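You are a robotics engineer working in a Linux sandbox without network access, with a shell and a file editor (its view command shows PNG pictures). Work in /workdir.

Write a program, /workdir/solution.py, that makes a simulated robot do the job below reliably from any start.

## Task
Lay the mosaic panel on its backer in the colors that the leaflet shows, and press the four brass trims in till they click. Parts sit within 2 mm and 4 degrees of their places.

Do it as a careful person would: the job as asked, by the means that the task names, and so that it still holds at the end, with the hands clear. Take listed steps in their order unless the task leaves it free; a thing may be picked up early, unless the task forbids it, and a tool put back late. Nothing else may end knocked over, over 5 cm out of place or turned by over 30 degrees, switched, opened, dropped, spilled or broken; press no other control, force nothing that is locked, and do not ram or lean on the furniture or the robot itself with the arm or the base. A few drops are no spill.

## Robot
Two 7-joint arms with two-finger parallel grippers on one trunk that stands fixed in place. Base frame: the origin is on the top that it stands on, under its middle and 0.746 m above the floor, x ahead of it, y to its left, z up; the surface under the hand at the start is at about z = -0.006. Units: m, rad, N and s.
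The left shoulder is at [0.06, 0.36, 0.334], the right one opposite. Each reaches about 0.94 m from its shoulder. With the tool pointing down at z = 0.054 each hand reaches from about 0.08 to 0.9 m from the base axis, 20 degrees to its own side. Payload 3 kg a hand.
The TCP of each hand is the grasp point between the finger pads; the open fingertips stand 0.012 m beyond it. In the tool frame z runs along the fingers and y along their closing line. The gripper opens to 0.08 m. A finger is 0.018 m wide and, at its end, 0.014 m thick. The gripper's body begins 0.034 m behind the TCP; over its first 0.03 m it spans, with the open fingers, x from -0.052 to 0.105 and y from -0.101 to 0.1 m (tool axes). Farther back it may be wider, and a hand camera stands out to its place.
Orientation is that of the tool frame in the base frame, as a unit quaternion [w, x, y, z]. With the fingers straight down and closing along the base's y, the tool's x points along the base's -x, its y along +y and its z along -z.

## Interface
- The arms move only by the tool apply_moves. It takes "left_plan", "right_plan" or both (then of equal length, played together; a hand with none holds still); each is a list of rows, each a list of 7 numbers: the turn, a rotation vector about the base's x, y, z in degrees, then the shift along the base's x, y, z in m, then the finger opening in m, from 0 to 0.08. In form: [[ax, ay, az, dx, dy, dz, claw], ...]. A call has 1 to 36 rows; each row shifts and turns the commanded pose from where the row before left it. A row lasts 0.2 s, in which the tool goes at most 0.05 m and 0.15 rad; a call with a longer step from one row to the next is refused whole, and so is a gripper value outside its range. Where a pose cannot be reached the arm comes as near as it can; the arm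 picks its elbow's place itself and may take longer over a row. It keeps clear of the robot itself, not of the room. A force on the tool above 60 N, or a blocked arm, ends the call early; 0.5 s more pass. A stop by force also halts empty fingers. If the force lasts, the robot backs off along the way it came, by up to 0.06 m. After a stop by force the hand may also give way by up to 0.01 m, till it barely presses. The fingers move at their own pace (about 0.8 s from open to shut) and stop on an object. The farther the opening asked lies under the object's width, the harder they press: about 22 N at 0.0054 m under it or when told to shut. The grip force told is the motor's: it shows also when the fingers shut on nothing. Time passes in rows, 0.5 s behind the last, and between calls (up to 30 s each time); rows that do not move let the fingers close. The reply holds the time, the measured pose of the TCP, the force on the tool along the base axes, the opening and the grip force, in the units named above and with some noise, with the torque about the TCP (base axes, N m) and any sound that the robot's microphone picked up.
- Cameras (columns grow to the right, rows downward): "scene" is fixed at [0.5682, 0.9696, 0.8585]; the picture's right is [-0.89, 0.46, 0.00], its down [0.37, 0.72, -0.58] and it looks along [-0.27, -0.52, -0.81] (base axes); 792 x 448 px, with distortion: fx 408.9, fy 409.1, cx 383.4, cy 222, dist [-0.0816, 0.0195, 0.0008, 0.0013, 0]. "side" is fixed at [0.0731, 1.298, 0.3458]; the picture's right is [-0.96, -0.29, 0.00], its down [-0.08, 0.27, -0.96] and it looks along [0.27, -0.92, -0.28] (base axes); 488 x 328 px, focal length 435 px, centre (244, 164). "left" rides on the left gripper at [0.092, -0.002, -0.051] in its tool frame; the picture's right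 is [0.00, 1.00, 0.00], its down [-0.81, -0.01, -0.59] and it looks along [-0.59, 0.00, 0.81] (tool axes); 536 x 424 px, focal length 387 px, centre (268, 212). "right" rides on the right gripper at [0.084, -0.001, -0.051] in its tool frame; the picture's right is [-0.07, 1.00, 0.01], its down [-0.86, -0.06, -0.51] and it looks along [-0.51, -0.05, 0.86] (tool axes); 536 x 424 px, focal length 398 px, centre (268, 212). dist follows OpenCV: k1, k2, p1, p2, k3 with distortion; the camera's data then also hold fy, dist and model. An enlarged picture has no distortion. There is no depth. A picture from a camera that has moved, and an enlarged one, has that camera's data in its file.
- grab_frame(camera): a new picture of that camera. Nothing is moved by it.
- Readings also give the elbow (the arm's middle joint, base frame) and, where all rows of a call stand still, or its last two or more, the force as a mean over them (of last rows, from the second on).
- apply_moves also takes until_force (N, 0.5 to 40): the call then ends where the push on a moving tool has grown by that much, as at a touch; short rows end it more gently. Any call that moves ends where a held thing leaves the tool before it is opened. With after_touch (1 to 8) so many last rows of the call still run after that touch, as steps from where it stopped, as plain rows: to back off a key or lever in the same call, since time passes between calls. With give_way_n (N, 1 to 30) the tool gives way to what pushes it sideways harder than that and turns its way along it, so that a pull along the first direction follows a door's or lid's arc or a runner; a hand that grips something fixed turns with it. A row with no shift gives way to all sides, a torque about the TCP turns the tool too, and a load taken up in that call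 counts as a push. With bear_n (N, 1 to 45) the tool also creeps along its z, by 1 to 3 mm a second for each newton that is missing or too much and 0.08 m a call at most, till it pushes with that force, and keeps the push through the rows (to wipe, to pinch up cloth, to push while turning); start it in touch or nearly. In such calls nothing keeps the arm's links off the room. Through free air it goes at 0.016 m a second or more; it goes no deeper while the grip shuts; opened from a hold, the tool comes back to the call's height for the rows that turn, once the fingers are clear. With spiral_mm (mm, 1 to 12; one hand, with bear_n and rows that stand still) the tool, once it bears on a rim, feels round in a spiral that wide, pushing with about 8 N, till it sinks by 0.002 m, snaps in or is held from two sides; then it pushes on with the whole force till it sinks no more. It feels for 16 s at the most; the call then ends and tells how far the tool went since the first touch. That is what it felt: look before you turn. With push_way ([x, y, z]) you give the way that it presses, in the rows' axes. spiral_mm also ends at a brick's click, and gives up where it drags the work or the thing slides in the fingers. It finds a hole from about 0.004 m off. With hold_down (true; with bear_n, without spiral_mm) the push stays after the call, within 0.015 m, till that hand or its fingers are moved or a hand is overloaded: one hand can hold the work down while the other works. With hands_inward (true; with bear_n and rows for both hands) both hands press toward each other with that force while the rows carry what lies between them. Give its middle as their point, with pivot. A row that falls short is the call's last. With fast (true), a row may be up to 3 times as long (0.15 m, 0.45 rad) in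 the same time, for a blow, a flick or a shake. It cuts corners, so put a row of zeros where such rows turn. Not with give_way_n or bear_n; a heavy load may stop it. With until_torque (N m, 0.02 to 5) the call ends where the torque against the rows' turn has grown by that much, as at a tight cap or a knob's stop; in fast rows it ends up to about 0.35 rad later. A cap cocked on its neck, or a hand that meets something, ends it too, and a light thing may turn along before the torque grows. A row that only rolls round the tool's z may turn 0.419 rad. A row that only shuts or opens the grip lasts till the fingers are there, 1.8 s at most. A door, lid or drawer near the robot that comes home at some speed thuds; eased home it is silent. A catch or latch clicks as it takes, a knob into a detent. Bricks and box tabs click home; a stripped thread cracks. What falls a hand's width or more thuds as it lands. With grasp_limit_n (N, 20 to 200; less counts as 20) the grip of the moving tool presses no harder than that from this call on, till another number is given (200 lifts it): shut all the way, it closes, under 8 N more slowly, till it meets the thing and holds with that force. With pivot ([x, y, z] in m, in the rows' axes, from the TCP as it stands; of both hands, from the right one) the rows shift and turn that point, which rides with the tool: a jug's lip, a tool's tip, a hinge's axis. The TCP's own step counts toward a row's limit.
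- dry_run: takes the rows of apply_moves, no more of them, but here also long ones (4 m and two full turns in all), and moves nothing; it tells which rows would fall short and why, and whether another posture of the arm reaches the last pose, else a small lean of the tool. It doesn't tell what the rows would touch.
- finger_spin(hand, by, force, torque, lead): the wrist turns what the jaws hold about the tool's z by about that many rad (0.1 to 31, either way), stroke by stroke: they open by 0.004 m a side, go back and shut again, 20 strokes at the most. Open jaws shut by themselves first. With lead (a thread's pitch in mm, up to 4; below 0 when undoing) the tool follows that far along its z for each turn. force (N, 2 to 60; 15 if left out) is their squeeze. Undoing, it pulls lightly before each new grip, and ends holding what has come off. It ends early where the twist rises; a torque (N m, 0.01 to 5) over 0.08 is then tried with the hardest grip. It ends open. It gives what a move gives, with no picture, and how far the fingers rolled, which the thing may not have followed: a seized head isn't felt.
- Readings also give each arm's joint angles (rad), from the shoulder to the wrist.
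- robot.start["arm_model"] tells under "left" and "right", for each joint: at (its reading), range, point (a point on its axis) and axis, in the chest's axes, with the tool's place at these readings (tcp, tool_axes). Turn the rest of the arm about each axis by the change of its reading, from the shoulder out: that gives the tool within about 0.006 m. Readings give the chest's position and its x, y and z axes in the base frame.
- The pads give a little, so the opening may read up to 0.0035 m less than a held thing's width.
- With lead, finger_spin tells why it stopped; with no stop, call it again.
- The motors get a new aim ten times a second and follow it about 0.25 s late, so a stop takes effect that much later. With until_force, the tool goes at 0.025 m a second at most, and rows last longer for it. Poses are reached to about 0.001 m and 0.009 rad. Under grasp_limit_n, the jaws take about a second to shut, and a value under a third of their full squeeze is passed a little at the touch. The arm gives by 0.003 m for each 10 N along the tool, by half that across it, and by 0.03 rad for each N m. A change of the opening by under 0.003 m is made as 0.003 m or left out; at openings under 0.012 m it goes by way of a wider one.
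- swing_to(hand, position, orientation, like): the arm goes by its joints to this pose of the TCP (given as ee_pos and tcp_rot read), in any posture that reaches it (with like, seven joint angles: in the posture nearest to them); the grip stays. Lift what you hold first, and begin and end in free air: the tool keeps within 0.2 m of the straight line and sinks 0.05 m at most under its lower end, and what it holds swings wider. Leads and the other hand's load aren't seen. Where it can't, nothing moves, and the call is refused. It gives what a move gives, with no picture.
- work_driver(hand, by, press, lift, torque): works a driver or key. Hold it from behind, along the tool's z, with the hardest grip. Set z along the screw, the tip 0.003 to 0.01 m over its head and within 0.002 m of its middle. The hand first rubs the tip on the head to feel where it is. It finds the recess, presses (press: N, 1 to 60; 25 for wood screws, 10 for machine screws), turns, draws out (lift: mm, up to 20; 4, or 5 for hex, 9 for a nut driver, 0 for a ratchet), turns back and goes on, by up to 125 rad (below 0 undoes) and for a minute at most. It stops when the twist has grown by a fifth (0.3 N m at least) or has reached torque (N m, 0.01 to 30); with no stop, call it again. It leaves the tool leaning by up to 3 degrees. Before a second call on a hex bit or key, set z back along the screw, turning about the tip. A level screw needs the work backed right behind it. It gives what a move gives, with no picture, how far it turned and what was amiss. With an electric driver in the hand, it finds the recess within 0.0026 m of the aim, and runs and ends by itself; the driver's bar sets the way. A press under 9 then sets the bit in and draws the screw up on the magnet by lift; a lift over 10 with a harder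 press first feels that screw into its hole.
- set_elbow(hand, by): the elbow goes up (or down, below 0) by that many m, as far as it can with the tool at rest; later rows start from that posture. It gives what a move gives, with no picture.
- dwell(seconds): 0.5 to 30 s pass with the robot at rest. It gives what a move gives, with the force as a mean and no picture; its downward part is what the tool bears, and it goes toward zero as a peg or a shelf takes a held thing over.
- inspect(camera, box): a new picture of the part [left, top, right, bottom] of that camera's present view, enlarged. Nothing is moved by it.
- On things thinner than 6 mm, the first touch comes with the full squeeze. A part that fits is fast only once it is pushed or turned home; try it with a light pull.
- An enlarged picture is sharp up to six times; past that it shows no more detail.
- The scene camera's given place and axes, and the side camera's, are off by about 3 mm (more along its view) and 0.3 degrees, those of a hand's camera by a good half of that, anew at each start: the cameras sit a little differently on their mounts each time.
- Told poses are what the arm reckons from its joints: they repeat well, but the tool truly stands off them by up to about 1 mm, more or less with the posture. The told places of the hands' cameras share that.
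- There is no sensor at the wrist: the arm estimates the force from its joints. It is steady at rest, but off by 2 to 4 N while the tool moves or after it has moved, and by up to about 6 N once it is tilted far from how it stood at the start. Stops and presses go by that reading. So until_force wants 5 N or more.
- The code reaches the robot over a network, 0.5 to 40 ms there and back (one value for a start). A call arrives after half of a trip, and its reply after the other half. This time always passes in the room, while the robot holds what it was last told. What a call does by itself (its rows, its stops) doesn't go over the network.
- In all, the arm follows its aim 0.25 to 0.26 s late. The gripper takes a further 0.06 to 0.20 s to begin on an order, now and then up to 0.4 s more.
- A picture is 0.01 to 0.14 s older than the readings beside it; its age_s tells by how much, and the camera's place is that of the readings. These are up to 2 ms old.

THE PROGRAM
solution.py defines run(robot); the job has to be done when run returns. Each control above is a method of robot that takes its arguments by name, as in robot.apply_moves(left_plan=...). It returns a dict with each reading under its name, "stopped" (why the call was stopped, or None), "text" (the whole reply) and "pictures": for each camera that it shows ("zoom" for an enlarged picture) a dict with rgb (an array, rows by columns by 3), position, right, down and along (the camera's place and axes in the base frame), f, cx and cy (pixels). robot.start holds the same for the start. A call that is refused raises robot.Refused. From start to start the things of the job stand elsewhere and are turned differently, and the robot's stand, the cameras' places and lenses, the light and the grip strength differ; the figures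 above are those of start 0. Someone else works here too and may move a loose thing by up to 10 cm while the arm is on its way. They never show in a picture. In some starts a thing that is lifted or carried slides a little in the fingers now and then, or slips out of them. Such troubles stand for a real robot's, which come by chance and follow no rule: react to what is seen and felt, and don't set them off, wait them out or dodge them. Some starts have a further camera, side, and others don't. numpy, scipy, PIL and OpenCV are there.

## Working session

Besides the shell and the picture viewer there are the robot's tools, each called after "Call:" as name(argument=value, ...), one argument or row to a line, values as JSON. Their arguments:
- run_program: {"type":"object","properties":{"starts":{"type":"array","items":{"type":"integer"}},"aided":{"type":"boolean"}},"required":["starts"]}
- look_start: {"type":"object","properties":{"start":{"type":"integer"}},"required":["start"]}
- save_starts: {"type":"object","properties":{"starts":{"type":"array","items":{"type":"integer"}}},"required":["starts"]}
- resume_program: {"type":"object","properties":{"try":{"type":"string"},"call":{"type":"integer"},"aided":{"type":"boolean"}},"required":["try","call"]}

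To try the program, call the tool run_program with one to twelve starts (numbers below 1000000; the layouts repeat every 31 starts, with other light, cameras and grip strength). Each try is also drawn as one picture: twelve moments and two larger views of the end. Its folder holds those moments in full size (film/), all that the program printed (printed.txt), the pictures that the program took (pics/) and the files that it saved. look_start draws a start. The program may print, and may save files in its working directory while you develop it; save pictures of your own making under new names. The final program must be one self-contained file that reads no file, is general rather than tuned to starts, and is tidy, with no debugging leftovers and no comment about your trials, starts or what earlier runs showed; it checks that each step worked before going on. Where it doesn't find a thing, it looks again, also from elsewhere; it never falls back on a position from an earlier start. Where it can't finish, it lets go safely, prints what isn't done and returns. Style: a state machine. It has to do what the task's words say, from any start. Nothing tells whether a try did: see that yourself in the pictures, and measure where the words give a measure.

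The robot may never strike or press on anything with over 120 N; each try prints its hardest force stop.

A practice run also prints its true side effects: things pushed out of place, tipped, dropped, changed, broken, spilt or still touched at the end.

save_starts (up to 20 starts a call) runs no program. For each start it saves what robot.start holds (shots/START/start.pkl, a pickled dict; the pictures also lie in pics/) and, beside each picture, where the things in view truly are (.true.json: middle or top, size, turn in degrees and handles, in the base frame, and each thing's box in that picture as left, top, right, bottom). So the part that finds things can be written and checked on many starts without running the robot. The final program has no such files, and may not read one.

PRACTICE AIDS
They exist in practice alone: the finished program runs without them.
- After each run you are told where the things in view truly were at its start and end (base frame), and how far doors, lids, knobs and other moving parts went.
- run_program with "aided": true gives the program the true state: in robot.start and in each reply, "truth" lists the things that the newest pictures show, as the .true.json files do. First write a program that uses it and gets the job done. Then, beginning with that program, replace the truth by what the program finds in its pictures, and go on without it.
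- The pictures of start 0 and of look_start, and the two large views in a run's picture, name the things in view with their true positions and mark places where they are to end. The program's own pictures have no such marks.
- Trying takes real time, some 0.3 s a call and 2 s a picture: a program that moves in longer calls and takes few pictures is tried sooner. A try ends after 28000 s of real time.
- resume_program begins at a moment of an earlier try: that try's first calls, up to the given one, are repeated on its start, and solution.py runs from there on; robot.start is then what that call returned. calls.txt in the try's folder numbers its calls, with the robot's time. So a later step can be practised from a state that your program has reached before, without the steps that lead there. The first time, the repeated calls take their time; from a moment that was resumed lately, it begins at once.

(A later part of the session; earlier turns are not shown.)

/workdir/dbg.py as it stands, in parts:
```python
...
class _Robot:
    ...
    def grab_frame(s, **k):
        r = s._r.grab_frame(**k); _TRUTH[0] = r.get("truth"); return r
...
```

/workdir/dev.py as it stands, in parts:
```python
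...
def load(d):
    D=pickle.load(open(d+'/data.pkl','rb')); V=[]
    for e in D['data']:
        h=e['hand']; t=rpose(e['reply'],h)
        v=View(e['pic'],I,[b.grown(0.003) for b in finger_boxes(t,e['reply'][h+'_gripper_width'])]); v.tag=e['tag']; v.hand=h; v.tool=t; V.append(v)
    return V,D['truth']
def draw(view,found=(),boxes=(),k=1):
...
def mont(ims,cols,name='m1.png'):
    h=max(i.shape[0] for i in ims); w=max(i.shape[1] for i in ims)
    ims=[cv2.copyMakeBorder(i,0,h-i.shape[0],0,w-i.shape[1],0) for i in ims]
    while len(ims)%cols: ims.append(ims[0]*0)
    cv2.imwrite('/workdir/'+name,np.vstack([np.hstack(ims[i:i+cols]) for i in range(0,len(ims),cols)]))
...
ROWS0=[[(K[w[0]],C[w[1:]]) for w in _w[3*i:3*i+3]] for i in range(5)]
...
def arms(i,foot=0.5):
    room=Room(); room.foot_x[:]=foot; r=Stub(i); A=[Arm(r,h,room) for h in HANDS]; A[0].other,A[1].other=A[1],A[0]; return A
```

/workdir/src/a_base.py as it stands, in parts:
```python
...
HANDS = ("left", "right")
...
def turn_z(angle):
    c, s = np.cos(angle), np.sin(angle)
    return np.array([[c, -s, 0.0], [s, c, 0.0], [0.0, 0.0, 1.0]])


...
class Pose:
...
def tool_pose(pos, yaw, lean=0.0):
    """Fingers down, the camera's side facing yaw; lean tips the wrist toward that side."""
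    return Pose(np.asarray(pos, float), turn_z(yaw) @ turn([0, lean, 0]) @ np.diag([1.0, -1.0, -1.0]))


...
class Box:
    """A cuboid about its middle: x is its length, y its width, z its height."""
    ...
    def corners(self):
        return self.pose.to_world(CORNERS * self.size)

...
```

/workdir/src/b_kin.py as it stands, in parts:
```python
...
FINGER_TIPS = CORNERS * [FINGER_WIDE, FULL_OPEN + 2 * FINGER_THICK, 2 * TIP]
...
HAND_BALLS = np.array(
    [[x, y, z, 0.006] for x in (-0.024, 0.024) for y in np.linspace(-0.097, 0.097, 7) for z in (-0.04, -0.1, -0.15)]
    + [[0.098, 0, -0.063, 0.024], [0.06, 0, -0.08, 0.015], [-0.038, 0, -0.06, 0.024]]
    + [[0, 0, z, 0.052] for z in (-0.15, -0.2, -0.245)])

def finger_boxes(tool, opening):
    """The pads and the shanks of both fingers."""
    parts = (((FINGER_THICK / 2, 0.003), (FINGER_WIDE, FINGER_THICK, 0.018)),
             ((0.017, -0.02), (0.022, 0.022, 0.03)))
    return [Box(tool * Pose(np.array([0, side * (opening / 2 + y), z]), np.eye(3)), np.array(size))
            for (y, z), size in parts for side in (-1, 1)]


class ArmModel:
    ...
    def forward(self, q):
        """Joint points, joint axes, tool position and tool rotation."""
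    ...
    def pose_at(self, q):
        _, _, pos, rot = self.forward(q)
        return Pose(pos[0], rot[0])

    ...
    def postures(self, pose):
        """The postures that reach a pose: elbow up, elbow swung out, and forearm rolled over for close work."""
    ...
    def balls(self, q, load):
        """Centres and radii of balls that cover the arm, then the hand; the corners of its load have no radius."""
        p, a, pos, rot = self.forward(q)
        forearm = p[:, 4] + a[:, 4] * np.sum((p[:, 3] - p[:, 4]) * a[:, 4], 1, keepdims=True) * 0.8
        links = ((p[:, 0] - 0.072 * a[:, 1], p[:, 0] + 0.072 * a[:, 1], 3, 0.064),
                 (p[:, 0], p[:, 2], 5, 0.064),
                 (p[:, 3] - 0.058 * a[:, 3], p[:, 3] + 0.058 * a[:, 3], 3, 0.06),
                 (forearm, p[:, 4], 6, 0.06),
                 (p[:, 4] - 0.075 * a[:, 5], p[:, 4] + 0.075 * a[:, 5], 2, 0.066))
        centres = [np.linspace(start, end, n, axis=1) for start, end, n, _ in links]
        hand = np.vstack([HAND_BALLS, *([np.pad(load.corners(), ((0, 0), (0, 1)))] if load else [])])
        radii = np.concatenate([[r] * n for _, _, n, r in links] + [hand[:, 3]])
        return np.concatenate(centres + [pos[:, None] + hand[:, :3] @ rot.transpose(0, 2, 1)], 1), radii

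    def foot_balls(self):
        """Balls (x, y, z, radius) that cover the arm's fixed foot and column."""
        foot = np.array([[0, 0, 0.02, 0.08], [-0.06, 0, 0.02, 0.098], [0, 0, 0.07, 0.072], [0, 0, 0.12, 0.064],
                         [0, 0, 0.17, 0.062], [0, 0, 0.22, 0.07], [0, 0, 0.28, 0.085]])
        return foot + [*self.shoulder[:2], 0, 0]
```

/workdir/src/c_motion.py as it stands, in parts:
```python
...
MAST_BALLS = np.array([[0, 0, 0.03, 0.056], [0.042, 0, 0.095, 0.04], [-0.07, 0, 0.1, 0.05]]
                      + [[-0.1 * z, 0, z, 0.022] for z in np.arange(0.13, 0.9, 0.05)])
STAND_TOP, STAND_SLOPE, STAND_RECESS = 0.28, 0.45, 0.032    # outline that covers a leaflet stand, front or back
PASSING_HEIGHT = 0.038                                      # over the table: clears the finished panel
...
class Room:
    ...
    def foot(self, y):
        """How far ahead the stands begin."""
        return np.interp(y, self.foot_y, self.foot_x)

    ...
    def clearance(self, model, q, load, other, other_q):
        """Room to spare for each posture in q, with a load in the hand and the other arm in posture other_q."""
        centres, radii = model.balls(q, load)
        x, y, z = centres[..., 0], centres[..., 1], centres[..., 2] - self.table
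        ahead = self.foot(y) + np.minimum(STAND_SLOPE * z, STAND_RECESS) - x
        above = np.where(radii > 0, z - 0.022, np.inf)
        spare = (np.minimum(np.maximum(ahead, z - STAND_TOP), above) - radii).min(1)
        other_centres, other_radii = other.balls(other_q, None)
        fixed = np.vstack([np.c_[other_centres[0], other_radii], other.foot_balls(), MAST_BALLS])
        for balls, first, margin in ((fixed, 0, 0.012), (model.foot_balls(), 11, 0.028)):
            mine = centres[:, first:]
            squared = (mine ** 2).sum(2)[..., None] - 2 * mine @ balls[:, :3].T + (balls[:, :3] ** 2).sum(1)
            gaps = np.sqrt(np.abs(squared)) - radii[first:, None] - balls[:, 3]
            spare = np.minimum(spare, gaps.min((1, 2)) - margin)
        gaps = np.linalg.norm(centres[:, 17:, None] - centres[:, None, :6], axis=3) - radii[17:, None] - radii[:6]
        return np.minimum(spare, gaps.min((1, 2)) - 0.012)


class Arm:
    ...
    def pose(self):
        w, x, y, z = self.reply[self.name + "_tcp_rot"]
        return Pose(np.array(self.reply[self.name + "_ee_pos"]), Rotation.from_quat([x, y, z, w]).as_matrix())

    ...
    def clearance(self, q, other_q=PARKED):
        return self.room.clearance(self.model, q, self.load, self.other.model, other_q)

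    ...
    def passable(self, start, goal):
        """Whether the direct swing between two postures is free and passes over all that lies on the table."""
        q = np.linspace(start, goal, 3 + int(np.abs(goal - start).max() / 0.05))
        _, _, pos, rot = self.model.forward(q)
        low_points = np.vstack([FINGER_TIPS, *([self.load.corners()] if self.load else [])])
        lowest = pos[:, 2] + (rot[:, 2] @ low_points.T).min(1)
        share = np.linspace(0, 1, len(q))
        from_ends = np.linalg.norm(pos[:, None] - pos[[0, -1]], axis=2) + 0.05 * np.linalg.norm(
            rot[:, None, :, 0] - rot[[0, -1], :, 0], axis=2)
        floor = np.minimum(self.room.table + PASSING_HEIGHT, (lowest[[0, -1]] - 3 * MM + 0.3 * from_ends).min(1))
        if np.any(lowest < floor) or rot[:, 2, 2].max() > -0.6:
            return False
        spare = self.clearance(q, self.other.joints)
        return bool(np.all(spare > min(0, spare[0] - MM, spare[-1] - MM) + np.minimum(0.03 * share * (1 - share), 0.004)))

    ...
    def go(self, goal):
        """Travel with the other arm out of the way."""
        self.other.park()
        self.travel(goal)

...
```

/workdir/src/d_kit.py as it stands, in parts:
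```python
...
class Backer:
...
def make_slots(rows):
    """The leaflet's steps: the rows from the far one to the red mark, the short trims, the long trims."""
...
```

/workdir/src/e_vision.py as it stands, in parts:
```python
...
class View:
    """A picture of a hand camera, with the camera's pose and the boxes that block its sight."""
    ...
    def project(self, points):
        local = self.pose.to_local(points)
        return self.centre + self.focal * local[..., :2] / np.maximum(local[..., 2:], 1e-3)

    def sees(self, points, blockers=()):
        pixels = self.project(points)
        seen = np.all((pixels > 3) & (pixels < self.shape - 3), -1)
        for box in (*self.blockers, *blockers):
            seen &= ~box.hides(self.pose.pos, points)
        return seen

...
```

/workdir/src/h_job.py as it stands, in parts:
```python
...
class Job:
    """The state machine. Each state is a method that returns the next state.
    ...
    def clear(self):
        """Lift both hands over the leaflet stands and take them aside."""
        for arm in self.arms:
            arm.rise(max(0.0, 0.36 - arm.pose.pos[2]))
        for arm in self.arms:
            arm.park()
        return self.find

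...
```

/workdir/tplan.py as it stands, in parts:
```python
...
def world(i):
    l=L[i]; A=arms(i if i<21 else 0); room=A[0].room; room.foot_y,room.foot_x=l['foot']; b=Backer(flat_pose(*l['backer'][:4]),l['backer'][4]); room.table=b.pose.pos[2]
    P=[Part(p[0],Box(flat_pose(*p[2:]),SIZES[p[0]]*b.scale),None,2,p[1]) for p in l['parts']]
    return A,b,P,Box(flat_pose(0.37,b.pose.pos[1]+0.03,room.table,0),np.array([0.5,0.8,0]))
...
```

```bash
cd /workdir; grep -v "force on the tool changed" runs/021_start9/printed.txt | sed -n '12,75p' | cut -c1-230; grep ASTRAY runs/021_start4/printed.txt | cut -c1-230
```

```text
  19.2 scout
  42.1 gauge
    touch 12.6 over table, 11.8 over lowest
    ASTRAY t=90.0 left [ 0.339 -0.024  0.165] from [ 0.7  -0.22  0.08  2.51  0.02  0.85 -0.61] like [ 0.94  0.07  0.    2.48 -0.    0.59 -0.63] got [ 0.77  0.07  0.17  2.48 -0.02  0.6  -0.61]
    ASTRAY t=112.3 left [ 0.365 -0.023  0.194] from [ 0.24  0.43  0.67  2.38 -0.6   0.49 -3.29] like [ 1.36 -0.02 -0.44  2.57  0.85  0.34  1.71] got [ 0.99 -0.02 -0.07  2.57  0.87  0.34  1.69]
    backer [ 0.3545 -0.058  -0.0031] -87.76 deg scale 0.9848 [array([ 1.9,  0.8, -1. ]), array([ 0.2, -2.5, -2. ])]
 113.0 survey
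    #17 fit_backer 0.94 reach 4.0 d [-1.9 -1.4  0. ] 0.53 deg
    ASTRAY t=137.5 right [0.318 0.051 0.379] from [ 0.91 -0.37  0.02  2.31 -0.25  1.56 -0.59] like [ 1.12  0.03 -0.02  1.88 -0.19  1.63 -0.45] got [ 0.96  0.03  0.13  1.88 -0.2   1.63 -0.44]
    parts 19 of 19, cpu 10.9
 183.2 CHOOSE right drag None [ 0.353 -0.059] [-0.025  0.   ] lean 0 cost 0.3 cpu 7.2
 183.2 drag
    #31 fit_backer 0.94 reach 4.0 d [-0.3  0.7 -0. ] 0.22 deg
    touch 15.8 over table, 8.1 over lowest
    #32 fit_backer 0.93 reach 4.0 d [ 1.6 -0.2 -0. ] 0.07 deg
 209.4 CHOOSE right white long tile of step 2 long tile [0.286 0.159] [ 0.093 -0.152] lean 0 cost 0.4 cpu 0.1
 209.4 pick
    #33 fit_box 0.97 d [1.6 1.  0. ] [ 0. -0. -1.]
    touch 0.2 over table, 6.2 over lowest
    width -1.2
 220.3 place
    width -1.2
    #34 fit_box 0.73 d [-0.3 -0.   0.2] [ 0.   0.2 -0.1]
    #34 fit_backer 0.90 reach 1.6 d [ 0.2 -0.3  0.4] -0.13 deg
    touch 18.6 over table, 5.7 over lowest
 229.2 seat
    touch 21.7 over table, 4.1 over lowest
 234.2 CHOOSE left drag long trim [ 0.215 -0.102] [-0.018 -0.018] lean 0 cost 0.5 cpu 10.1
 234.2 drag
    ASTRAY t=250.7 right [ 0.524 -0.658  0.439] from [ 0.09  0.13  0.07  1.67 -0.01  1.34 -0.8 ] like [-0.6  -0.04  0.04  1.84 -0.01  1.34 -1.05] got [-0.28 -0.04 -0.28  1.83 -0.02  1.34 -1.04]
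    #35 fit_box 0.97 d [-0.5  0.2  0. ] [ 0.  -0.  -0.2]
    touch 16.0 over table, 8.3 over lowest
    #36 fit_box 0.97 d [-0.6  1.4  0. ] [ 0.   0.  -0.4]
 273.6 CHOOSE left drag None [ 0.329 -0.06 ] [-0.024 -0.024] lean 0 cost 0.2 cpu 0.6
 273.6 drag
    #37 fit_backer 0.95 reach 4.0 d [ 0.5  0.8 -0. ] -0.11 deg
    touch 16.0 over table, 8.3 over lowest
    heard None | stopped stopped in row 4 (left hand): the force on the tool passed its limit at 60 N (the readings
drag: it would not slide
 287.0 let_go
 290.8 survey
    #38 fit_backer 0.29 reach 4.0 d [-2.  -0.1 -0. ] -0.36 deg
    #38 fit_backer 0.64 reach 12.0 d [-2.6 10.5 -0. ] -0.30 deg
    parts 18 of 18, cpu 5.4
 334.7 CHOOSE left brown medium tile of step 2 medium tile [0.337 0.153] [ 0.022 -0.3  ] lean 0 cost 0.8 cpu 0.1
 334.7 pick
    #45 fit_box 0.96 d [0.4 0.1 0. ] [-0.   0.  -1.4]
    touch 0.4 over table, 6.4 over lowest
    width -1.5
 346.7 place
    width -1.5
    #46 fit_box 0.93 d [-0.1  0.1 -0.1] [-0.   0.2 -0.1]
    #46 fit_backer 0.55 reach 1.6 d [0.2 1.3 0.8] -0.01 deg
    touch 22.4 over table, 9.4 over lowest
 355.4 seat
seat: the brown medium tile of step 2 stands proud
 356.3 let_go
 360.6 survey
    #47 fit_backer 0.54 reach 4.0 d [-1.2 -1.  -0. ] 0.05 deg
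    #47 fit_backer 0.54 reach 12.0 d [-1.2 -1.  -0. ] 0.05 deg
 363.2 find
    #48 fit_backer 0.49 reach 6.0 d [0.2 0.5 0. ] -0.58 deg
 367.0 survey
    #49 fit_backer 0.35 reach 4.0 d [ 1.1  1.9 -0. ] 0.65 deg
    ASTRAY t=27.0 left [ 0.281 -0.1    0.372] from [ 1.01 -0.38  0.02  2.34 -0.22  1.57 -0.51] like [ 1.21  0.12 -0.02  1.78 -0.16  1.66 -0.36] got [ 1.05  0.12  0.14  1.78 -0.18  1.66 -0.35]
    ASTRAY t=110.2 left [ 0.377 -0.066  0.19 ] from [ 0.31  0.5   0.62  2.21 -0.54  0.58 -3.38] like [ 1.4   0.11 -0.45  2.44  0.9   0.37  1.72] got [ 1.24  0.1  -0.29  2.44  0.87  0.36  1.74]
    ASTRAY t=462.1 right [0.309 0.073 0.366] from [ 0.25 -0.68  0.35  2.65  0.71  1.01  1.78] like [ 1.15  0.08 -0.02  1.84 -0.18  1.62 -0.42] got [ 0.97  0.08  0.16  1.84 -0.19  1.62 -0.41]
    ASTRAY t=515.6 left [0.381 0.295 0.087] from [-0.22 -0.1   0.    2.79  0.    0.46 -1.14] like [ 0.2  -0.02  0.    2.95  0.    0.21 -1.04] got [ 0.   -0.02  0.2   2.94  0.01  0.22 -1.06]
    ASTRAY t=586.2 right [0.309 0.073 0.366] from [ 0.25 -0.68  0.36  2.65  0.71  1.01  1.78] like [ 1.15  0.08 -0.02  1.84 -0.18  1.62 -0.42] got [ 0.96  0.08  0.18  1.84 -0.2   1.62 -0.41]
```

```bash
cd /workdir && awk '$2>=940 && $2<=972' runs/020_start9/calls.txt | tr '\n' ';'; cat > solution.py <<'EOF'
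import numpy as np, cv2
def run(robot):
    print(robot.start["text"])
    for c in ("scene","side","left","right"):
        try: robot.grab_frame(camera=c)
        except robot.Refused as e: print(e)
EOF
```

```text
661 940.3 s swing_to;662 941.1 s apply_moves;663 941.1 s grab_frame;664 943.2 s swing_to;665 943.9 s apply_moves;666 944.0 s grab_frame;667 946.0 s apply_moves;668 949.6 s swing_to;669 953.6 s swing_to;670 956.4 s swing_to;671 958.0 s swing_to;672 958.7 s apply_moves;673 958.7 s grab_frame;674 959.8 s swing_to;675 961.4 s apply_moves;676 962.1 s apply_moves;677 962.8 s apply_moves;678 963.7 s apply_moves;679 964.7 s apply_moves;680 967.0 s swing_to;681 967.7 s apply_moves;682 967.8 s grab_frame;683 969.0 s apply_moves;684 971.5 s swing_to;
```

Call:
resume_program(
  try="020_start9",
  call=227,
  aided=true,
)

```text
start 9: the program ran to its end; ended at 341 s after 4 calls; force stops 1, the hardest at 159 N; side effects: light bar leaflet was pushed out of place; picture: runs/022_start9/film.png
truly, at the start (base frame, m): ribbed backer middle [0.355, -0.058, 0.005], turned -88.0 degrees; long white tile middle [0.289, 0.159, 0.002], turned 92.0 degrees; short black tile middle [0.071, -0.167, 0.002], turned -75.0 degrees; medium brown tile middle [0.231, 0.328, 0.002], turned -71.0 degrees; medium green tile middle [0.42, 0.301, 0.002], turned -96.0 degrees; long brown tile middle [0.37, -0.424, 0.002], turned -152.0 degrees; short white tile middle [0.268, -0.284, 0.002], turned -70.0 degrees; short brown tile middle [0.382, -0.247, 0.002], turned -78.0 degrees; medium white tile middle [0.043, 0.168, 0.002], turned -128.0 degrees; long black tile middle [0.415, 0.145, 0.002], turned -96.0 degrees; long green tile middle [0.3, 0.309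, 0.002], turned 100.0 degrees; medium black tile middle [0.364, 0.28, 0.002], turned -80.0 degrees; short brown tile middle [0.373, -0.32, 0.002], turned -113.0 degrees; medium brown tile middle [0.338, 0.153, 0.002], turned 109.0 degrees; short green tile middle [0.32, -0.294, 0.002], turned -113.0 degrees; long white tile middle [0.247, 0.142, 0.002], turned 97.0 degrees
truly, at the end (base frame, m): ribbed backer middle [0.32, -0.06, 0.005], turned -89.0 degrees; long white tile middle [0.372, 0.005, 0.014], turned 91.0 degrees; short black tile middle [0.071, -0.167, 0.002], turned -75.0 degrees; medium brown tile middle [0.231, 0.328, 0.002], turned -71.0 degrees; medium green tile middle [0.385, 0.289, 0.002], turned -80.0 degrees; long brown tile middle [0.37, -0.424, 0.002], turned -152.0 degrees; short white tile middle [0.268, -0.284, 0.002], turned -70.0 degrees; short brown tile middle [0.382, -0.247, 0.002], turned -78.0 degrees; medium white tile middle [0.043, 0.168, 0.002], turned -128.0 degrees; long black tile middle [0.408, 0.142, 0.002], turned -86.0 degrees; long green tile middle [0.3, 0.309, 0.002], turned 100.0 degrees; medium black tile middle [0.358, 0.278, 0.002], turned -75.0 degrees; short brown tile middle [0.373, -0.32, 0.002], turned -113.0 degrees; medium brown tile middle [0.375, -0.134, 0.014], turned 92.0 degrees; short green tile middle [0.32, -0.294, 0.002], turned -113.0 degrees; long white tile middle [0.247, 0.142, 0.002], turned 97.0 degrees
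time_s: 340.5
left_ee_pos: [0.3974, 0.1947, 0.2627]
left_tcp_rot: [-0.202, 0.843, 0.455, 0.204]
left_ft_force: [-0.7, 1.2, -1.2]
left_torque: [-0.12, 0.08, -0.11]
left_gripper_width: 0.0291
left_grasp_force: 0.1
left_joint angles: [0.363, -0.312, 0.316, 2.599, -0.501, 1.115, -1.21]
left_elbow: [0.03, 0.3441, 0.6589]
right_ee_pos: [0.1937, -0.8413, 0.4464]
right_tcp_rot: [-0.001, 0.002, 1.0, -0.001]
right_ft_force: [1.8, -1.2, -0.1]
right_torque: [0.09, 0.23, 0.01]
right_gripper_width: 0.0797
right_grasp_force: 0.1
right_joint angles: [-1.237, -0.199, -0.056, 1.998, -0.012, 1.34, -1.286]
right_elbow: [0.0619, -0.3791, 0.6602]
chest position: [-0.0, -0.0002, 0.3341]
chest axes: [[1.0, -0.0001, 0.0], [0.0001, 1.0, 0.0], [0.0, 0.0, 1.0]]
stops so far: 1, the hardest at 159 N
stopped (left hand): the force on the tool passed its limit at 159 N (the readings are from after the stop); the commanded pose is now the measured one
```

```bash
cd /workdir && ls runs/022_start9/pics | tail -12; python - <<'EOF'
from dev import *
fs=sorted(glob.glob('runs/022_start9/pics/*.png'))[-4:]
print(fs)
mont([cv2.imread(f) for f in fs],2)
l=pickle.load(open('runs/020_start9/lay.pkl','rb')); print(np.c_[l['foot']][::20].T)
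EOF
```

```text
263_scene.json
263_scene.png
264_side.json
264_side.png
265_left.json
265_left.png
266_right.json
266_right.png
['runs/022_start9/pics/263_scene.png', 'runs/022_start9/pics/264_side.png', 'runs/022_start9/pics/265_left.png', 'runs/022_start9/pics/266_right.png']
[[-0.5881 -0.5281 -0.4621 -0.4021 -0.3421 -0.2821 -0.2221 -0.1621 -0.1021 -0.0421  0.0209  0.0809  0.1409  0.2009  0.2609  0.3209  0.3809]
 [ 0.4677  0.4668  0.467   0.4653  0.4641  0.4622  0.4592  0.4518  0.4506  0.4548  0.4673  0.4668  0.4648  0.462   0.4608  0.459   0.4578]]
```

View /workdir/m1.png

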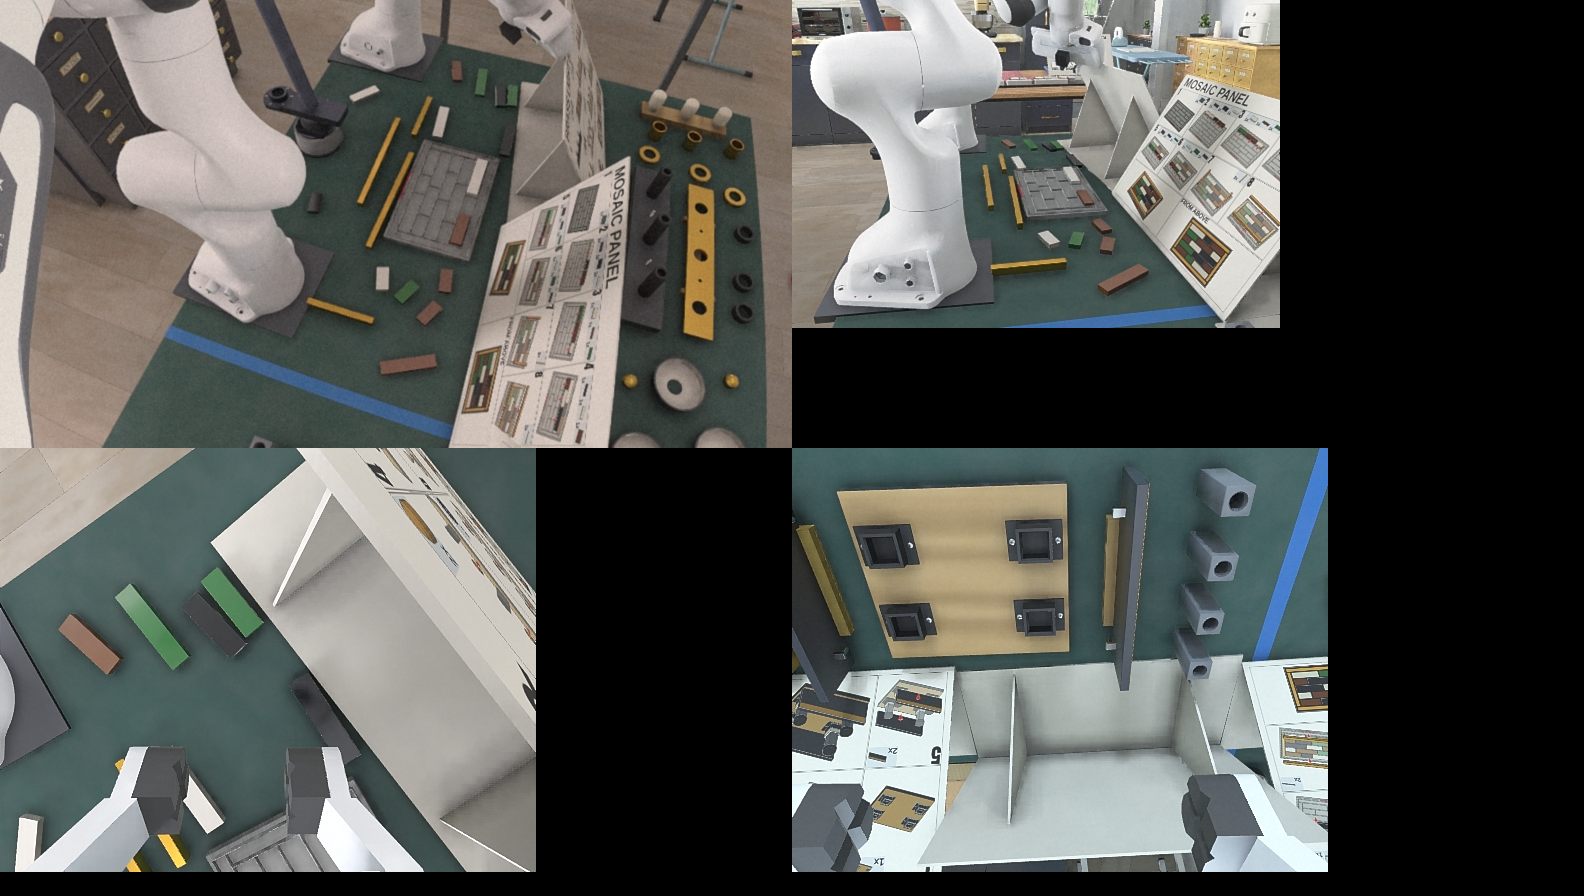

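```bash
cd /workdir && cat >> dev.py <<'EOF'
def recs(d):
    R=pickle.load(open(f'/workdir/runs/{d}/rec.pkl','rb')); V=[]
    bx=lambda b: b and Box(Pose(b[0],b[1]),b[2])
    for n,e in enumerate(R):
        r=e['told'][1]
        v=View(dict(rgb=cv2.imdecode(e['rgb'],1),position=e['told'][0],right=r[:,0],down=r[:,1],along=r[:,2],f=e['f'],cx=e['c'][0],cy=e['c'][1]),I,[bx(b) for b in e['blockers']])
        v.pose=Pose(*e['pose']); v.n=n; v.state=e['state']; v.hand=e['hand']; v.tool=Pose(*e['tool']); v.load=bx(e['load']); v.t=e['t']; v.part=bx(e['part'])
        v.backer=e['backer'] and Backer(Pose(*e['backer'][:2]),e['backer'][2]); v.slots=make_slots(ROWS0); v.truth=e['truth']; v.mat_tint=e['mat_tint']
        for s,f in zip(v.slots,e['filled']): s.filled=f
        v.slot=None if e['slot'] is None else v.slots[e['slot']]
        V.append(v)
    return V
EOF
cat > t21.py <<'EOF'
from tplan import *
V=recs('020_start9'); A,b,P,bench=world(9); room=A[0].room
ims=[]
for v in [V[i] for i in (42,43,22,23)]:
    im=draw(v,k=1.5)
    for dz,dx,c in ((0,0,(0,255,0)),(STAND_TOP,STAND_RECESS,(0,0,255))):
        pts=np.c_[room.foot_x+dx,room.foot_y,0*room.foot_y+room.table+dz]
        for p in v.project(pts)[v.sees(pts)]: cv2.circle(im,tuple((p*1.5).astype(int).tolist()),1,c,-1)
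    ims.append(im); print(v.hand,v.tool.pos,np.degrees([v.tool.yaw,v.tool.tilt]),v.pose.pos)
mont(ims,2)
a=A[0]; q1=np.array([0.363, -0.312, 0.316, 2.599, -0.501, 1.115, -1.21])
q0=a.model.postures(V[43].tool); print(q0)
q0=q0[0]
for s in np.arange(0.8,1.6,0.1):
    q=q0+s*(q1-q0); c,r=a.model.balls(q,None); k=np.argmin(np.maximum(room.foot(c[0,:,1])+STAND_RECESS-c[0,:,0],c[0,:,2]-room.table-STAND_TOP)-r)
    print(round(s,1),a.model.pose_at(q).pos,a.clearance(q),k,c[0,k],r[k])
EOF
python t21.py
```

```text
left [0.3067 0.2407 0.3738] [89.7862 25.1636] [0.3122 0.2962 0.459 ]
left [0.3062 0.3906 0.3735] [90.0679 25.0665] [0.3114 0.4462 0.4589]
right [0.3176 0.2011 0.3784] [-90.0099  24.9894] [0.3118 0.1434 0.4595]
left [0.2792 0.3137 0.3737] [89.7382 24.9873] [0.2849 0.3693 0.459 ]
[[ 0.0723 -1.033   0.1073  2.8088 -0.3451  1.4309 -1.3845]
 [ 0.3901 -1.0298 -0.1304  2.7871 -0.5236  1.5426 -1.1802]
 [-0.4939 -1.2142  0.5442  2.8237  0.0855  1.3603 -1.8379]
 [ 0.5898 -1.0599 -0.2692  2.7707 -0.6196  1.6336 -1.0601]
 [-0.7609 -1.3993  0.7196  2.8099  0.3335  1.4257 -2.1009]
 [ 1.0283 -1.2168 -0.5245  2.7271 -0.7961  1.8978 -0.7968]
 [ 2.3253  1.4466 -2.3929  2.8048  0.3845  1.4506 -2.1577]]
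0.8 [0.3944 0.2434 0.2967] [0.0227] 37 [0.4681 0.1654 0.3056] 0.006
0.9 [0.3973 0.2191 0.2805] [0.0244] 37 [0.4662 0.1368 0.2877] 0.006
1.0 [0.3975 0.1942 0.263 ] [0.0113] 58 [0.4855 0.1407 0.2942] 0.006
1.1 [0.3949 0.1689 0.2444] [0.0115] 58 [0.4801 0.1101 0.2739] 0.006
1.2 [0.3894 0.1434 0.2248] [0.021] 58 [0.4715 0.0797 0.2526] 0.006
1.3 [0.3808 0.1182 0.2044] [0.0329] 58 [0.4597 0.0498 0.2306] 0.006
1.4 [0.3691 0.0934 0.1833] [0.0484] 58 [0.4445 0.0207 0.208 ] 0.006
1.5 [0.3543 0.0693 0.1618] [0.0605] 61 [0.414  0.0914 0.2593] 0.024
```

View /workdir/m1.png

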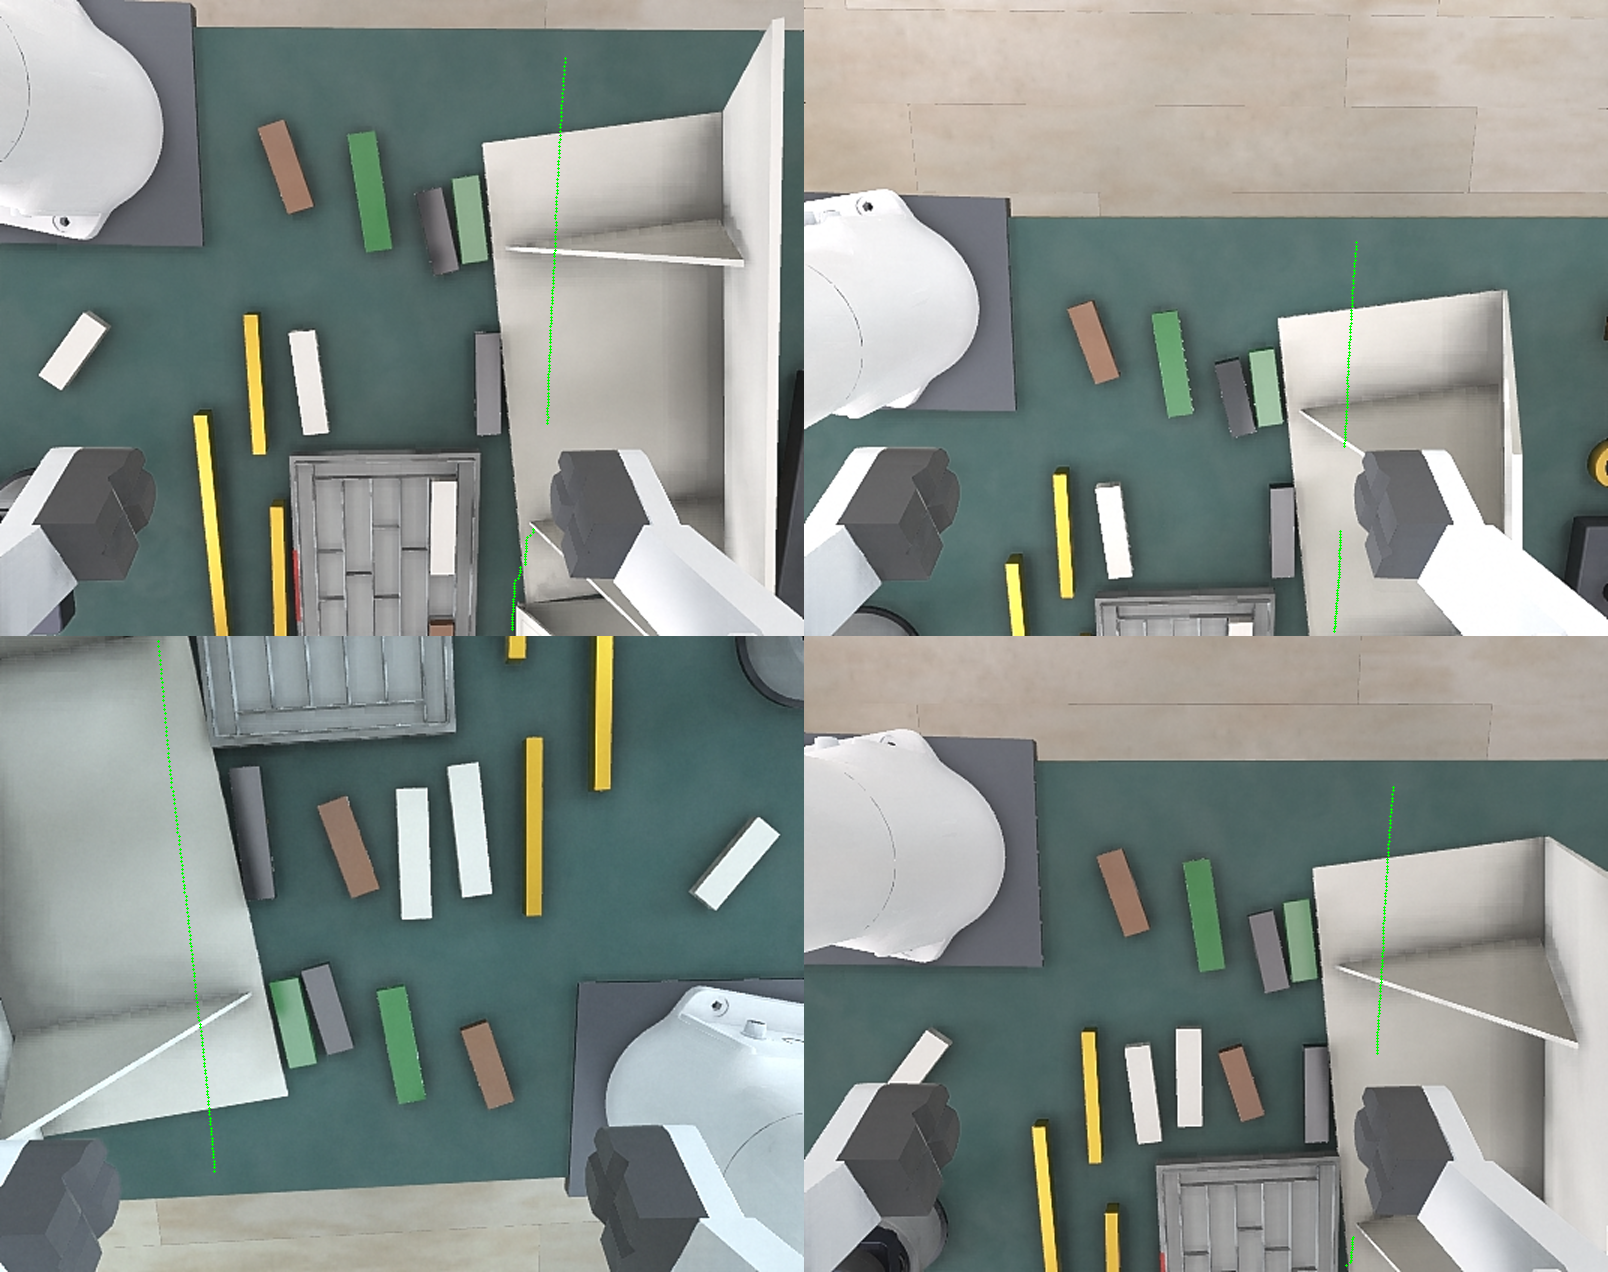

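```bash
cd /workdir && cat > t22.py <<'EOF'
from tplan import *
A,b,P,bench=world(9); room=A[0].room
for e in pickle.load(open('runs/021_start9/sw.pkl','rb')):
    if 'q1' not in e or e['t']>120: continue
    a=A[HANDS.index(e['hand'])]; q=np.linspace(e['q0'],e['q1'],60)
    _,_,pos,rot=a.model.forward(q); f=pos[:,None]+FINGER_TIPS@rot.transpose(0,2,1)
    z=f[...,2]-room.table
    c=np.maximum(room.foot(f[...,1])+np.minimum(STAND_SLOPE*z,STAND_RECESS)-f[...,0],z-STAND_TOP)
    k=np.unravel_index(c.argmin(),c.shape)
    print('%.1f'%e['t'],e['hand'],np.round(e['position'],2),'%.3f %.3f'%(a.clearance(q,e['other']).min(),c.min()),f[k])
print(e['text'])
EOF
python t22.py
```

```text
1.9 left [0.19 0.84 0.45] 0.118 0.072 [0.5366 0.3662 0.3485]
4.9 right [ 0.52 -0.63  0.41] 0.118 0.072 [ 0.6066 -0.2771  0.3487]
6.8 right [ 0.19 -0.84  0.45] 0.163 0.117 [ 0.5325 -0.5787  0.3941]
9.4 left [0.5  0.43 0.41] 0.150 0.112 [0.5441 0.4599 0.3888]
12.2 left [0.28 0.03 0.38] 0.120 0.089 [0.4151 0.0935 0.3661]
15.6 left [ 0.28 -0.11  0.38] 0.074 0.141 [ 0.3367 -0.0679  0.3897]
19.2 left [0.28 0.28 0.38] 0.075 0.122 [ 0.3646 -0.0203  0.3931]
23.6 left [0.28 0.1  0.38] 0.082 0.150 [0.3439 0.2133 0.3774]
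26.1 left [ 0.28 -0.08  0.38] 0.097 0.141 [ 0.3364 -0.0677  0.3881]
28.6 left [0.55 0.41 0.41] 0.097 0.088 [ 0.4006 -0.0331  0.365 ]
31.5 left [0.19 0.84 0.45] 0.152 0.114 [0.5934 0.4393 0.3907]
34.1 right [ 0.43 -0.5   0.42] 0.164 0.125 [ 0.4716 -0.5342  0.4014]
37.0 right [ 0.32 -0.22  0.38] 0.122 0.095 [ 0.4011 -0.2491  0.3721]
39.9 right [ 0.32 -0.4   0.38] 0.085 0.112 [ 0.3839 -0.3041  0.374 ]
42.1 right [ 0.36 -0.16  0.28] 0.046 0.081 [ 0.4012 -0.2068  0.3108]
45.2 right [ 0.34 -0.02  0.17] 0.015 0.074 [ 0.4033 -0.0989  0.2278]
48.1 right [ 0.34 -0.1   0.1 ] 0.013 0.075 [ 0.4028 -0.0741  0.1339]
55.2 right [ 0.31 -0.07  0.19] 0.025 0.081 [ 0.3961 -0.0988  0.1147]
58.8 right [ 0.36 -0.05  0.1 ] 0.013 0.065 [ 0.4132 -0.065   0.1138]
62.4 right [ 0.36 -0.02  0.2 ] 0.012 0.066 [ 0.4148 -0.0622  0.1107]
66.7 right [ 0.37 -0.06  0.05] 0.007 0.049 [ 0.4135 -0.0891  0.0334]
73.7 right [0.33 0.01 0.24] 0.016 0.057 [ 0.4135 -0.0886  0.0529]
76.9 right [ 0.55 -0.45  0.34] 0.005 -0.021 [ 0.5034 -0.1402  0.2562]
79.6 right [ 0.19 -0.84  0.45] 0.094 0.048 [ 0.5184 -0.4007  0.3248]
82.7 left [0.53 0.48 0.35] 0.108 0.062 [0.5675 0.5196 0.3385]
86.6 left [0.38 0.05 0.26] 0.017 -0.008 [0.5059 0.1413 0.2688]
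88.9 left [ 0.34 -0.02  0.16] 0.016 0.067 [0.4317 0.0525 0.2722]
90.8 left [ 0.34 -0.1   0.09] 0.028 0.083 [ 0.3945 -0.0968  0.1076]
93.1 left [ 0.31 -0.07  0.18] 0.031 0.083 [ 0.3949 -0.0971  0.1093]
96.5 left [ 0.36 -0.05  0.09] 0.009 0.066 [ 0.4156 -0.06    0.0841]
103.9 left [ 0.33 -0.05  0.08] 0.013 0.067 [ 0.4155 -0.0595  0.0838]
104.9 left [ 0.36 -0.02  0.19] 0.017 0.068 [ 0.4186 -0.0266  0.1799]
113.0 left [ 0.34 -0.03  0.29] 0.020 0.068 [ 0.4183 -0.0209  0.1801]
115.4 left [ 0.39 -0.05  0.28] 0.025 0.044 [ 0.4336 -0.0802  0.2885]
119.8 left [0.57 0.45 0.36] 0.025 0.006 [ 0.4801 -0.0386  0.2816]
time_s: 513.5
left_ee_pos: [0.1949, 0.8403, 0.4465]
left_tcp_rot: [0.001, 0.0, 1.0, 0.002]
left_ft_force: [-0.4, -0.1, -1.3]
left_torque: [-0.01, -0.02, -0.1]
left_gripper_width: 0.0061
left_grasp_force: 0.1
left_joint angles: [-1.248, -0.202, -0.044, 2.002, -0.009, 1.339, -1.288]
left_elbow: [0.0619, 0.378, 0.6599]
right_ee_pos: [0.194, -0.8408, 0.4459]
right_tcp_rot: [0.0, 0.0, 1.0, -0.002]
right_ft_force: [0.8, -1.2, 1.6]
right_torque: [0.1, -0.09, 0.16]
right_gripper_width: 0.08
right_grasp_force: 0.0
right_joint angles: [-1.246, -0.201, -0.049, 2.002, -0.01, 1.337, -1.29]
right_elbow: [0.0621, -0.3781, 0.6601]
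chest position: [-0.0, -0.0002, 0.3341]
chest axes: [[1.0, 0.0, 0.0], [0.0, 1.0, 0.0], [0.0, 0.0, 1.0]]
stops so far: 1, the hardest at 60 N
```

```bash
cd /workdir && grep -l dry_run ex*.py; grep -h -i "fall\|short\|itself" runs/00[4-9]*/printed.txt runs/01*/printed.txt | cut -c1-330 | awk 'NR%25==1' | head -20; python - <<'EOF'
from tplan import *
A,b,P,bench=world(4); room=A[0].room
def parts(a,q,oq):
    c,r=a.model.balls(q,None); oc,orr=a.other.model.balls(oq,None); out=[]
    for B,first in ((np.c_[oc[0],orr],0),(a.other.model.foot_balls(),0),(MAST_BALLS,0),(a.model.foot_balls(),11)):
        g=np.linalg.norm(c[0,first:,None]-B[:,:3],axis=2)-r[first:,None]-B[:,3]; i,j=np.unravel_index(g.argmin(),g.shape); out.append('%.3f(%d,%d)'%(g.min(),i+first,j))
    return out
for d in ('021_start4','021_start9'):
  seen=set()
  for e in pickle.load(open(f'runs/{d}/sw.pkl','rb')):
    a=A[HANDS.index(e['hand'])]; o=parts(a,np.array(e['like']),e['other'])
    if ('refused' in e or min(float(x[:5]) for x in o)<0.032) and str(o) not in seen: seen.add(str(o)); print('REF' if 'refused' in e else 'ok ',e['hand'],np.round(e['position'],3),o, 'from',parts(a,e['q0'],e['other'])[:2])
EOF
```

```text
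[{'name': 'ribbed backer', 'centre': [0.37, -0.079, 0.006], 'size': [0.292, 0.19, 0.017], 'yaw': -89.0, 'tilt': 0, 'foot_top_z': [-0.003, 0.014]}, {'name': 'long white tile', 'centre': [0.381, 0.155, 0.002], 'size': [0.104, 0.024, 0.011], 'yaw': -81.0, 'tilt': 0, 'foot_top_z': [-0.003, 0.008]}, {'name': 'short black tile', 'cent
ok  left [ 0.28  -0.317  0.067] ['0.013(17,2)', '0.041(17,6)', '0.161(8,10)', '0.308(11,6)'] from ['0.061(17,2)', '0.095(21,6)']
ok  left [ 0.283 -0.302  0.026] ['0.019(17,2)', '0.026(17,6)', '0.078(8,10)', '0.305(11,6)'] from ['0.036(17,2)', '0.063(17,6)']
ok  left [ 0.31  -0.281  0.07 ] ['0.021(17,2)', '0.051(17,6)', '0.100(8,10)', '0.306(11,6)'] from ['0.003(17,2)', '0.022(17,6)']
ok  right [0.225 0.242 0.106] ['0.020(66,0)', '0.067(64,6)', '0.145(10,11)', '0.296(11,6)'] from ['0.263(18,0)', '0.287(18,6)']
REF right [0.228 0.257 0.026] ['0.026(66,0)', '0.019(37,2)', '0.068(10,10)', '0.295(11,6)'] from ['0.021(66,0)', '0.067(64,6)']
ok  right [0.222 0.249 0.061] ['0.019(66,0)', '0.042(39,5)', '0.109(10,11)', '0.295(11,6)'] from ['0.021(66,0)', '0.067(64,6)']
ok  right [0.224 0.252 0.041] ['0.023(66,0)', '0.026(37,2)', '0.090(10,11)', '0.295(11,6)'] from ['0.020(66,0)', '0.043(39,5)']
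REF right [0.225 0.255 0.033] ['0.024(66,0)', '0.020(37,2)', '0.082(10,10)', '0.295(11,6)'] from ['0.023(66,0)', '0.025(37,2)']
REF right [0.224 0.254 0.037] ['0.024(66,0)', '0.022(37,2)', '0.088(10,11)', '0.295(11,6)'] from ['0.023(66,0)', '0.025(37,2)']
REF right [0.226 0.255 0.032] ['0.025(66,0)', '0.020(37,2)', '0.081(10,10)', '0.294(11,6)'] from ['0.024(66,0)', '0.024(37,2)']
ok  right [0.223 0.244 0.106] ['0.018(66,0)', '0.065(64,6)', '0.144(10,11)', '0.296(11,6)'] from ['0.154(18,0)', '0.196(37,6)']
REF right [0.228 0.257 0.026] ['0.026(66,0)', '0.019(37,2)', '0.069(10,10)', '0.295(11,6)'] from ['0.019(66,0)', '0.066(64,6)']
ok  right [0.221 0.249 0.061] ['0.018(66,0)', '0.041(39,5)', '0.109(10,11)', '0.295(11,6)'] from ['0.019(66,0)', '0.066(64,6)']
ok  right [0.223 0.252 0.041] ['0.022(66,0)', '0.025(37,2)', '0.091(10,11)', '0.295(11,6)'] from ['0.018(66,0)', '0.041(39,5)']
REF right [0.225 0.254 0.033] ['0.024(66,0)', '0.020(37,2)', '0.082(10,11)', '0.294(11,6)'] from ['0.022(66,0)', '0.025(37,2)']
REF right [0.224 0.253 0.037] ['0.023(66,0)', '0.023(37,2)', '0.088(10,11)', '0.294(11,6)'] from ['0.022(66,0)', '0.025(37,2)']
ok  right [0.234 0.24  0.104] ['0.027(66,0)', '0.066(39,6)', '0.140(10,11)', '0.296(11,6)'] from ['0.018(66,0)', '0.065(65,6)']
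REF right [0.228 0.258 0.026] ['0.026(66,0)', '0.018(37,2)', '0.069(10,10)', '0.295(11,6)'] from ['0.028(66,0)', '0.066(39,6)']
ok  right [0.227 0.248 0.06 ] ['0.022(66,0)', '0.041(39,5)', '0.108(10,11)', '0.295(11,6)'] from ['0.028(66,0)', '0.066(39,6)']
ok  right [0.226 0.252 0.042] ['0.024(66,0)', '0.026(37,2)', '0.090(10,11)', '0.295(11,6)'] from ['0.022(66,0)', '0.041(39,5)']
REF right [0.227 0.254 0.033] ['0.025(66,0)', '0.021(37,2)', '0.082(10,11)', '0.295(11,6)'] from ['0.024(66,0)', '0.026(37,2)']
ok  right [0.226 0.253 0.037] ['0.024(66,0)', '0.023(37,2)', '0.087(10,11)', '0.295(11,6)'] from ['0.024(66,0)', '0.026(37,2)']
REF right [0.227 0.255 0.031] ['0.026(66,0)', '0.020(37,2)', '0.080(10,10)', '0.295(11,6)'] from ['0.025(66,0)', '0.024(37,2)']
ok  left [ 0.279 -0.206  0.374] ['0.026(17,6)', '0.116(19,6)', '0.105(8,12)', '0.333(11,6)'] from ['0.126(17,7)', '0.225(19,6)']
ok  left [ 0.083 -0.152  0.075] ['0.083(39,2)', '0.051(37,3)', '0.020(19,1)', '0.234(13,6)'] from ['0.241(17,6)', '0.313(17,6)']
ok  left [ 0.103 -0.152  0.113] ['0.044(60,2)', '0.026(60,6)', '0.019(17,7)', '0.252(13,6)'] from ['0.083(39,2)', '0.050(37,3)']
ok  left [ 0.113 -0.134  0.095] ['0.073(60,2)', '0.046(60,6)', '0.020(17,6)', '0.235(17,6)'] from ['0.043(60,2)', '0.026(60,6)']
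ok  left [ 0.07  -0.163  0.029] ['0.078(18,2)', '0.043(61,3)', '0.030(17,1)', '0.233(17,6)'] from ['0.073(60,2)', '0.046(60,6)']
```

```bash
cd /workdir && python - <<'EOF'
s=open('src/b_kin.py').read()
s=s.replace('''        """Centres and radii of balls that cover the arm, then the hand; the corners of its load have no radius."""''','''        """Centres and radii of balls that cover the arm, then the hand; fingertips and load have no radius."""''')
s=s.replace('''        hand = np.vstack([HAND_BALLS, *([np.pad(load.corners(), ((0, 0), (0, 1)))] if load else [])])
''','''        hand = np.vstack([HAND_BALLS, np.pad(low_points(load), ((0, 0), (0, 1)))])
''')
s=s.replace('''def finger_boxes(''','''def low_points(load):
    """The corners of the fingertips and of what they hold, in the tool frame."""
    return np.vstack([FINGER_TIPS, load.corners()]) if load else FINGER_TIPS


def finger_boxes(''')
open('src/b_kin.py','w').write(s)
s=open('src/c_motion.py').read()
s=s.replace('''        low_points = np.vstack([FINGER_TIPS, *([self.load.corners()] if self.load else [])])
        lowest = pos[:, 2] + (rot[:, 2] @ low_points.T).min(1)''','''        lowest = pos[:, 2] + (rot[:, 2] @ low_points(self.load).T).min(1)''')
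s=s.replace("= 0.28, 0.45, 0.032","= 0.31, 0.45, 0.032")
s=s.replace('''        fixed = np.vstack([np.c_[other_centres[0], other_radii], other.foot_balls(), MAST_BALLS])
        for balls, first, margin in ((fixed, 0, 0.012), (model.foot_balls(), 11, 0.028)):''','''        fixed = np.vstack([np.c_[other_centres[0], other_radii], MAST_BALLS])
        for balls, first, margin in ((fixed, 0, 0.012), (np.vstack([model.foot_balls(), other.foot_balls()]), 11, 0.028)):''')
open('src/c_motion.py','w').write(s)
EOF
cat > ex10.py <<'EOF'


import pickle
def run(robot):
    j = Job(robot); j.room.foot_x[:] = 0.46; j.room.table = -0.003
    j.clear(); rng = np.random.default_rng(1); out = []
    arm = j.arms[1]
    zones = [((0.02, 0.2), (-0.22, -0.05)), ((0.02, 0.2), (0.05, 0.22)), ((0.1, 0.22), (-0.1, 0.1)), ((0.15, 0.3), (0.2, 0.5)), ((0.15, 0.3), (-0.5, -0.2))]
    for n in range(45):
        (x0, x1), (y0, y1) = zones[n % 5]
        for _ in range(500):
            p = tool_pose([rng.uniform(x0, x1), rng.uniform(y0, y1), rng.uniform(0.07, 0.12)], rng.uniform(-3.14, 3.14), np.radians(rng.choice([0, 0, 20, -20, 35, -35])))
            q, s = arm.postures([p], 0.02)
            if len(q) and arm.clearance(q[s.argmin()])[0] < 0.04: break
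        try: arm.go(q[s.argmin()])
        except (Setback, robot.Refused) as e:
            print(n, e); continue
        for k in range(14):
            sh = np.r_[turn_z(rng.uniform(0, 6.28))[:2, 0] * 0.1, rng.choice([0, -1, -1]) * (arm.pose.pos[2] - 0.01)]
            r = robot.dry_run(right_plan=[[0, 0, 0, *(sh / 36).tolist(), 0.08]] * 36)
            out.append(dict(q=arm.joints, other=arm.other.joints, pos=arm.pose.pos, rot=arm.pose.rot, sh=sh, text=r["text"]))
    pickle.dump(out, open("dry.pkl", "wb"))
    print(out[3]["text"])
EOF
cat src/*.py ex10.py > solution.py
```

```text
(no output)
```

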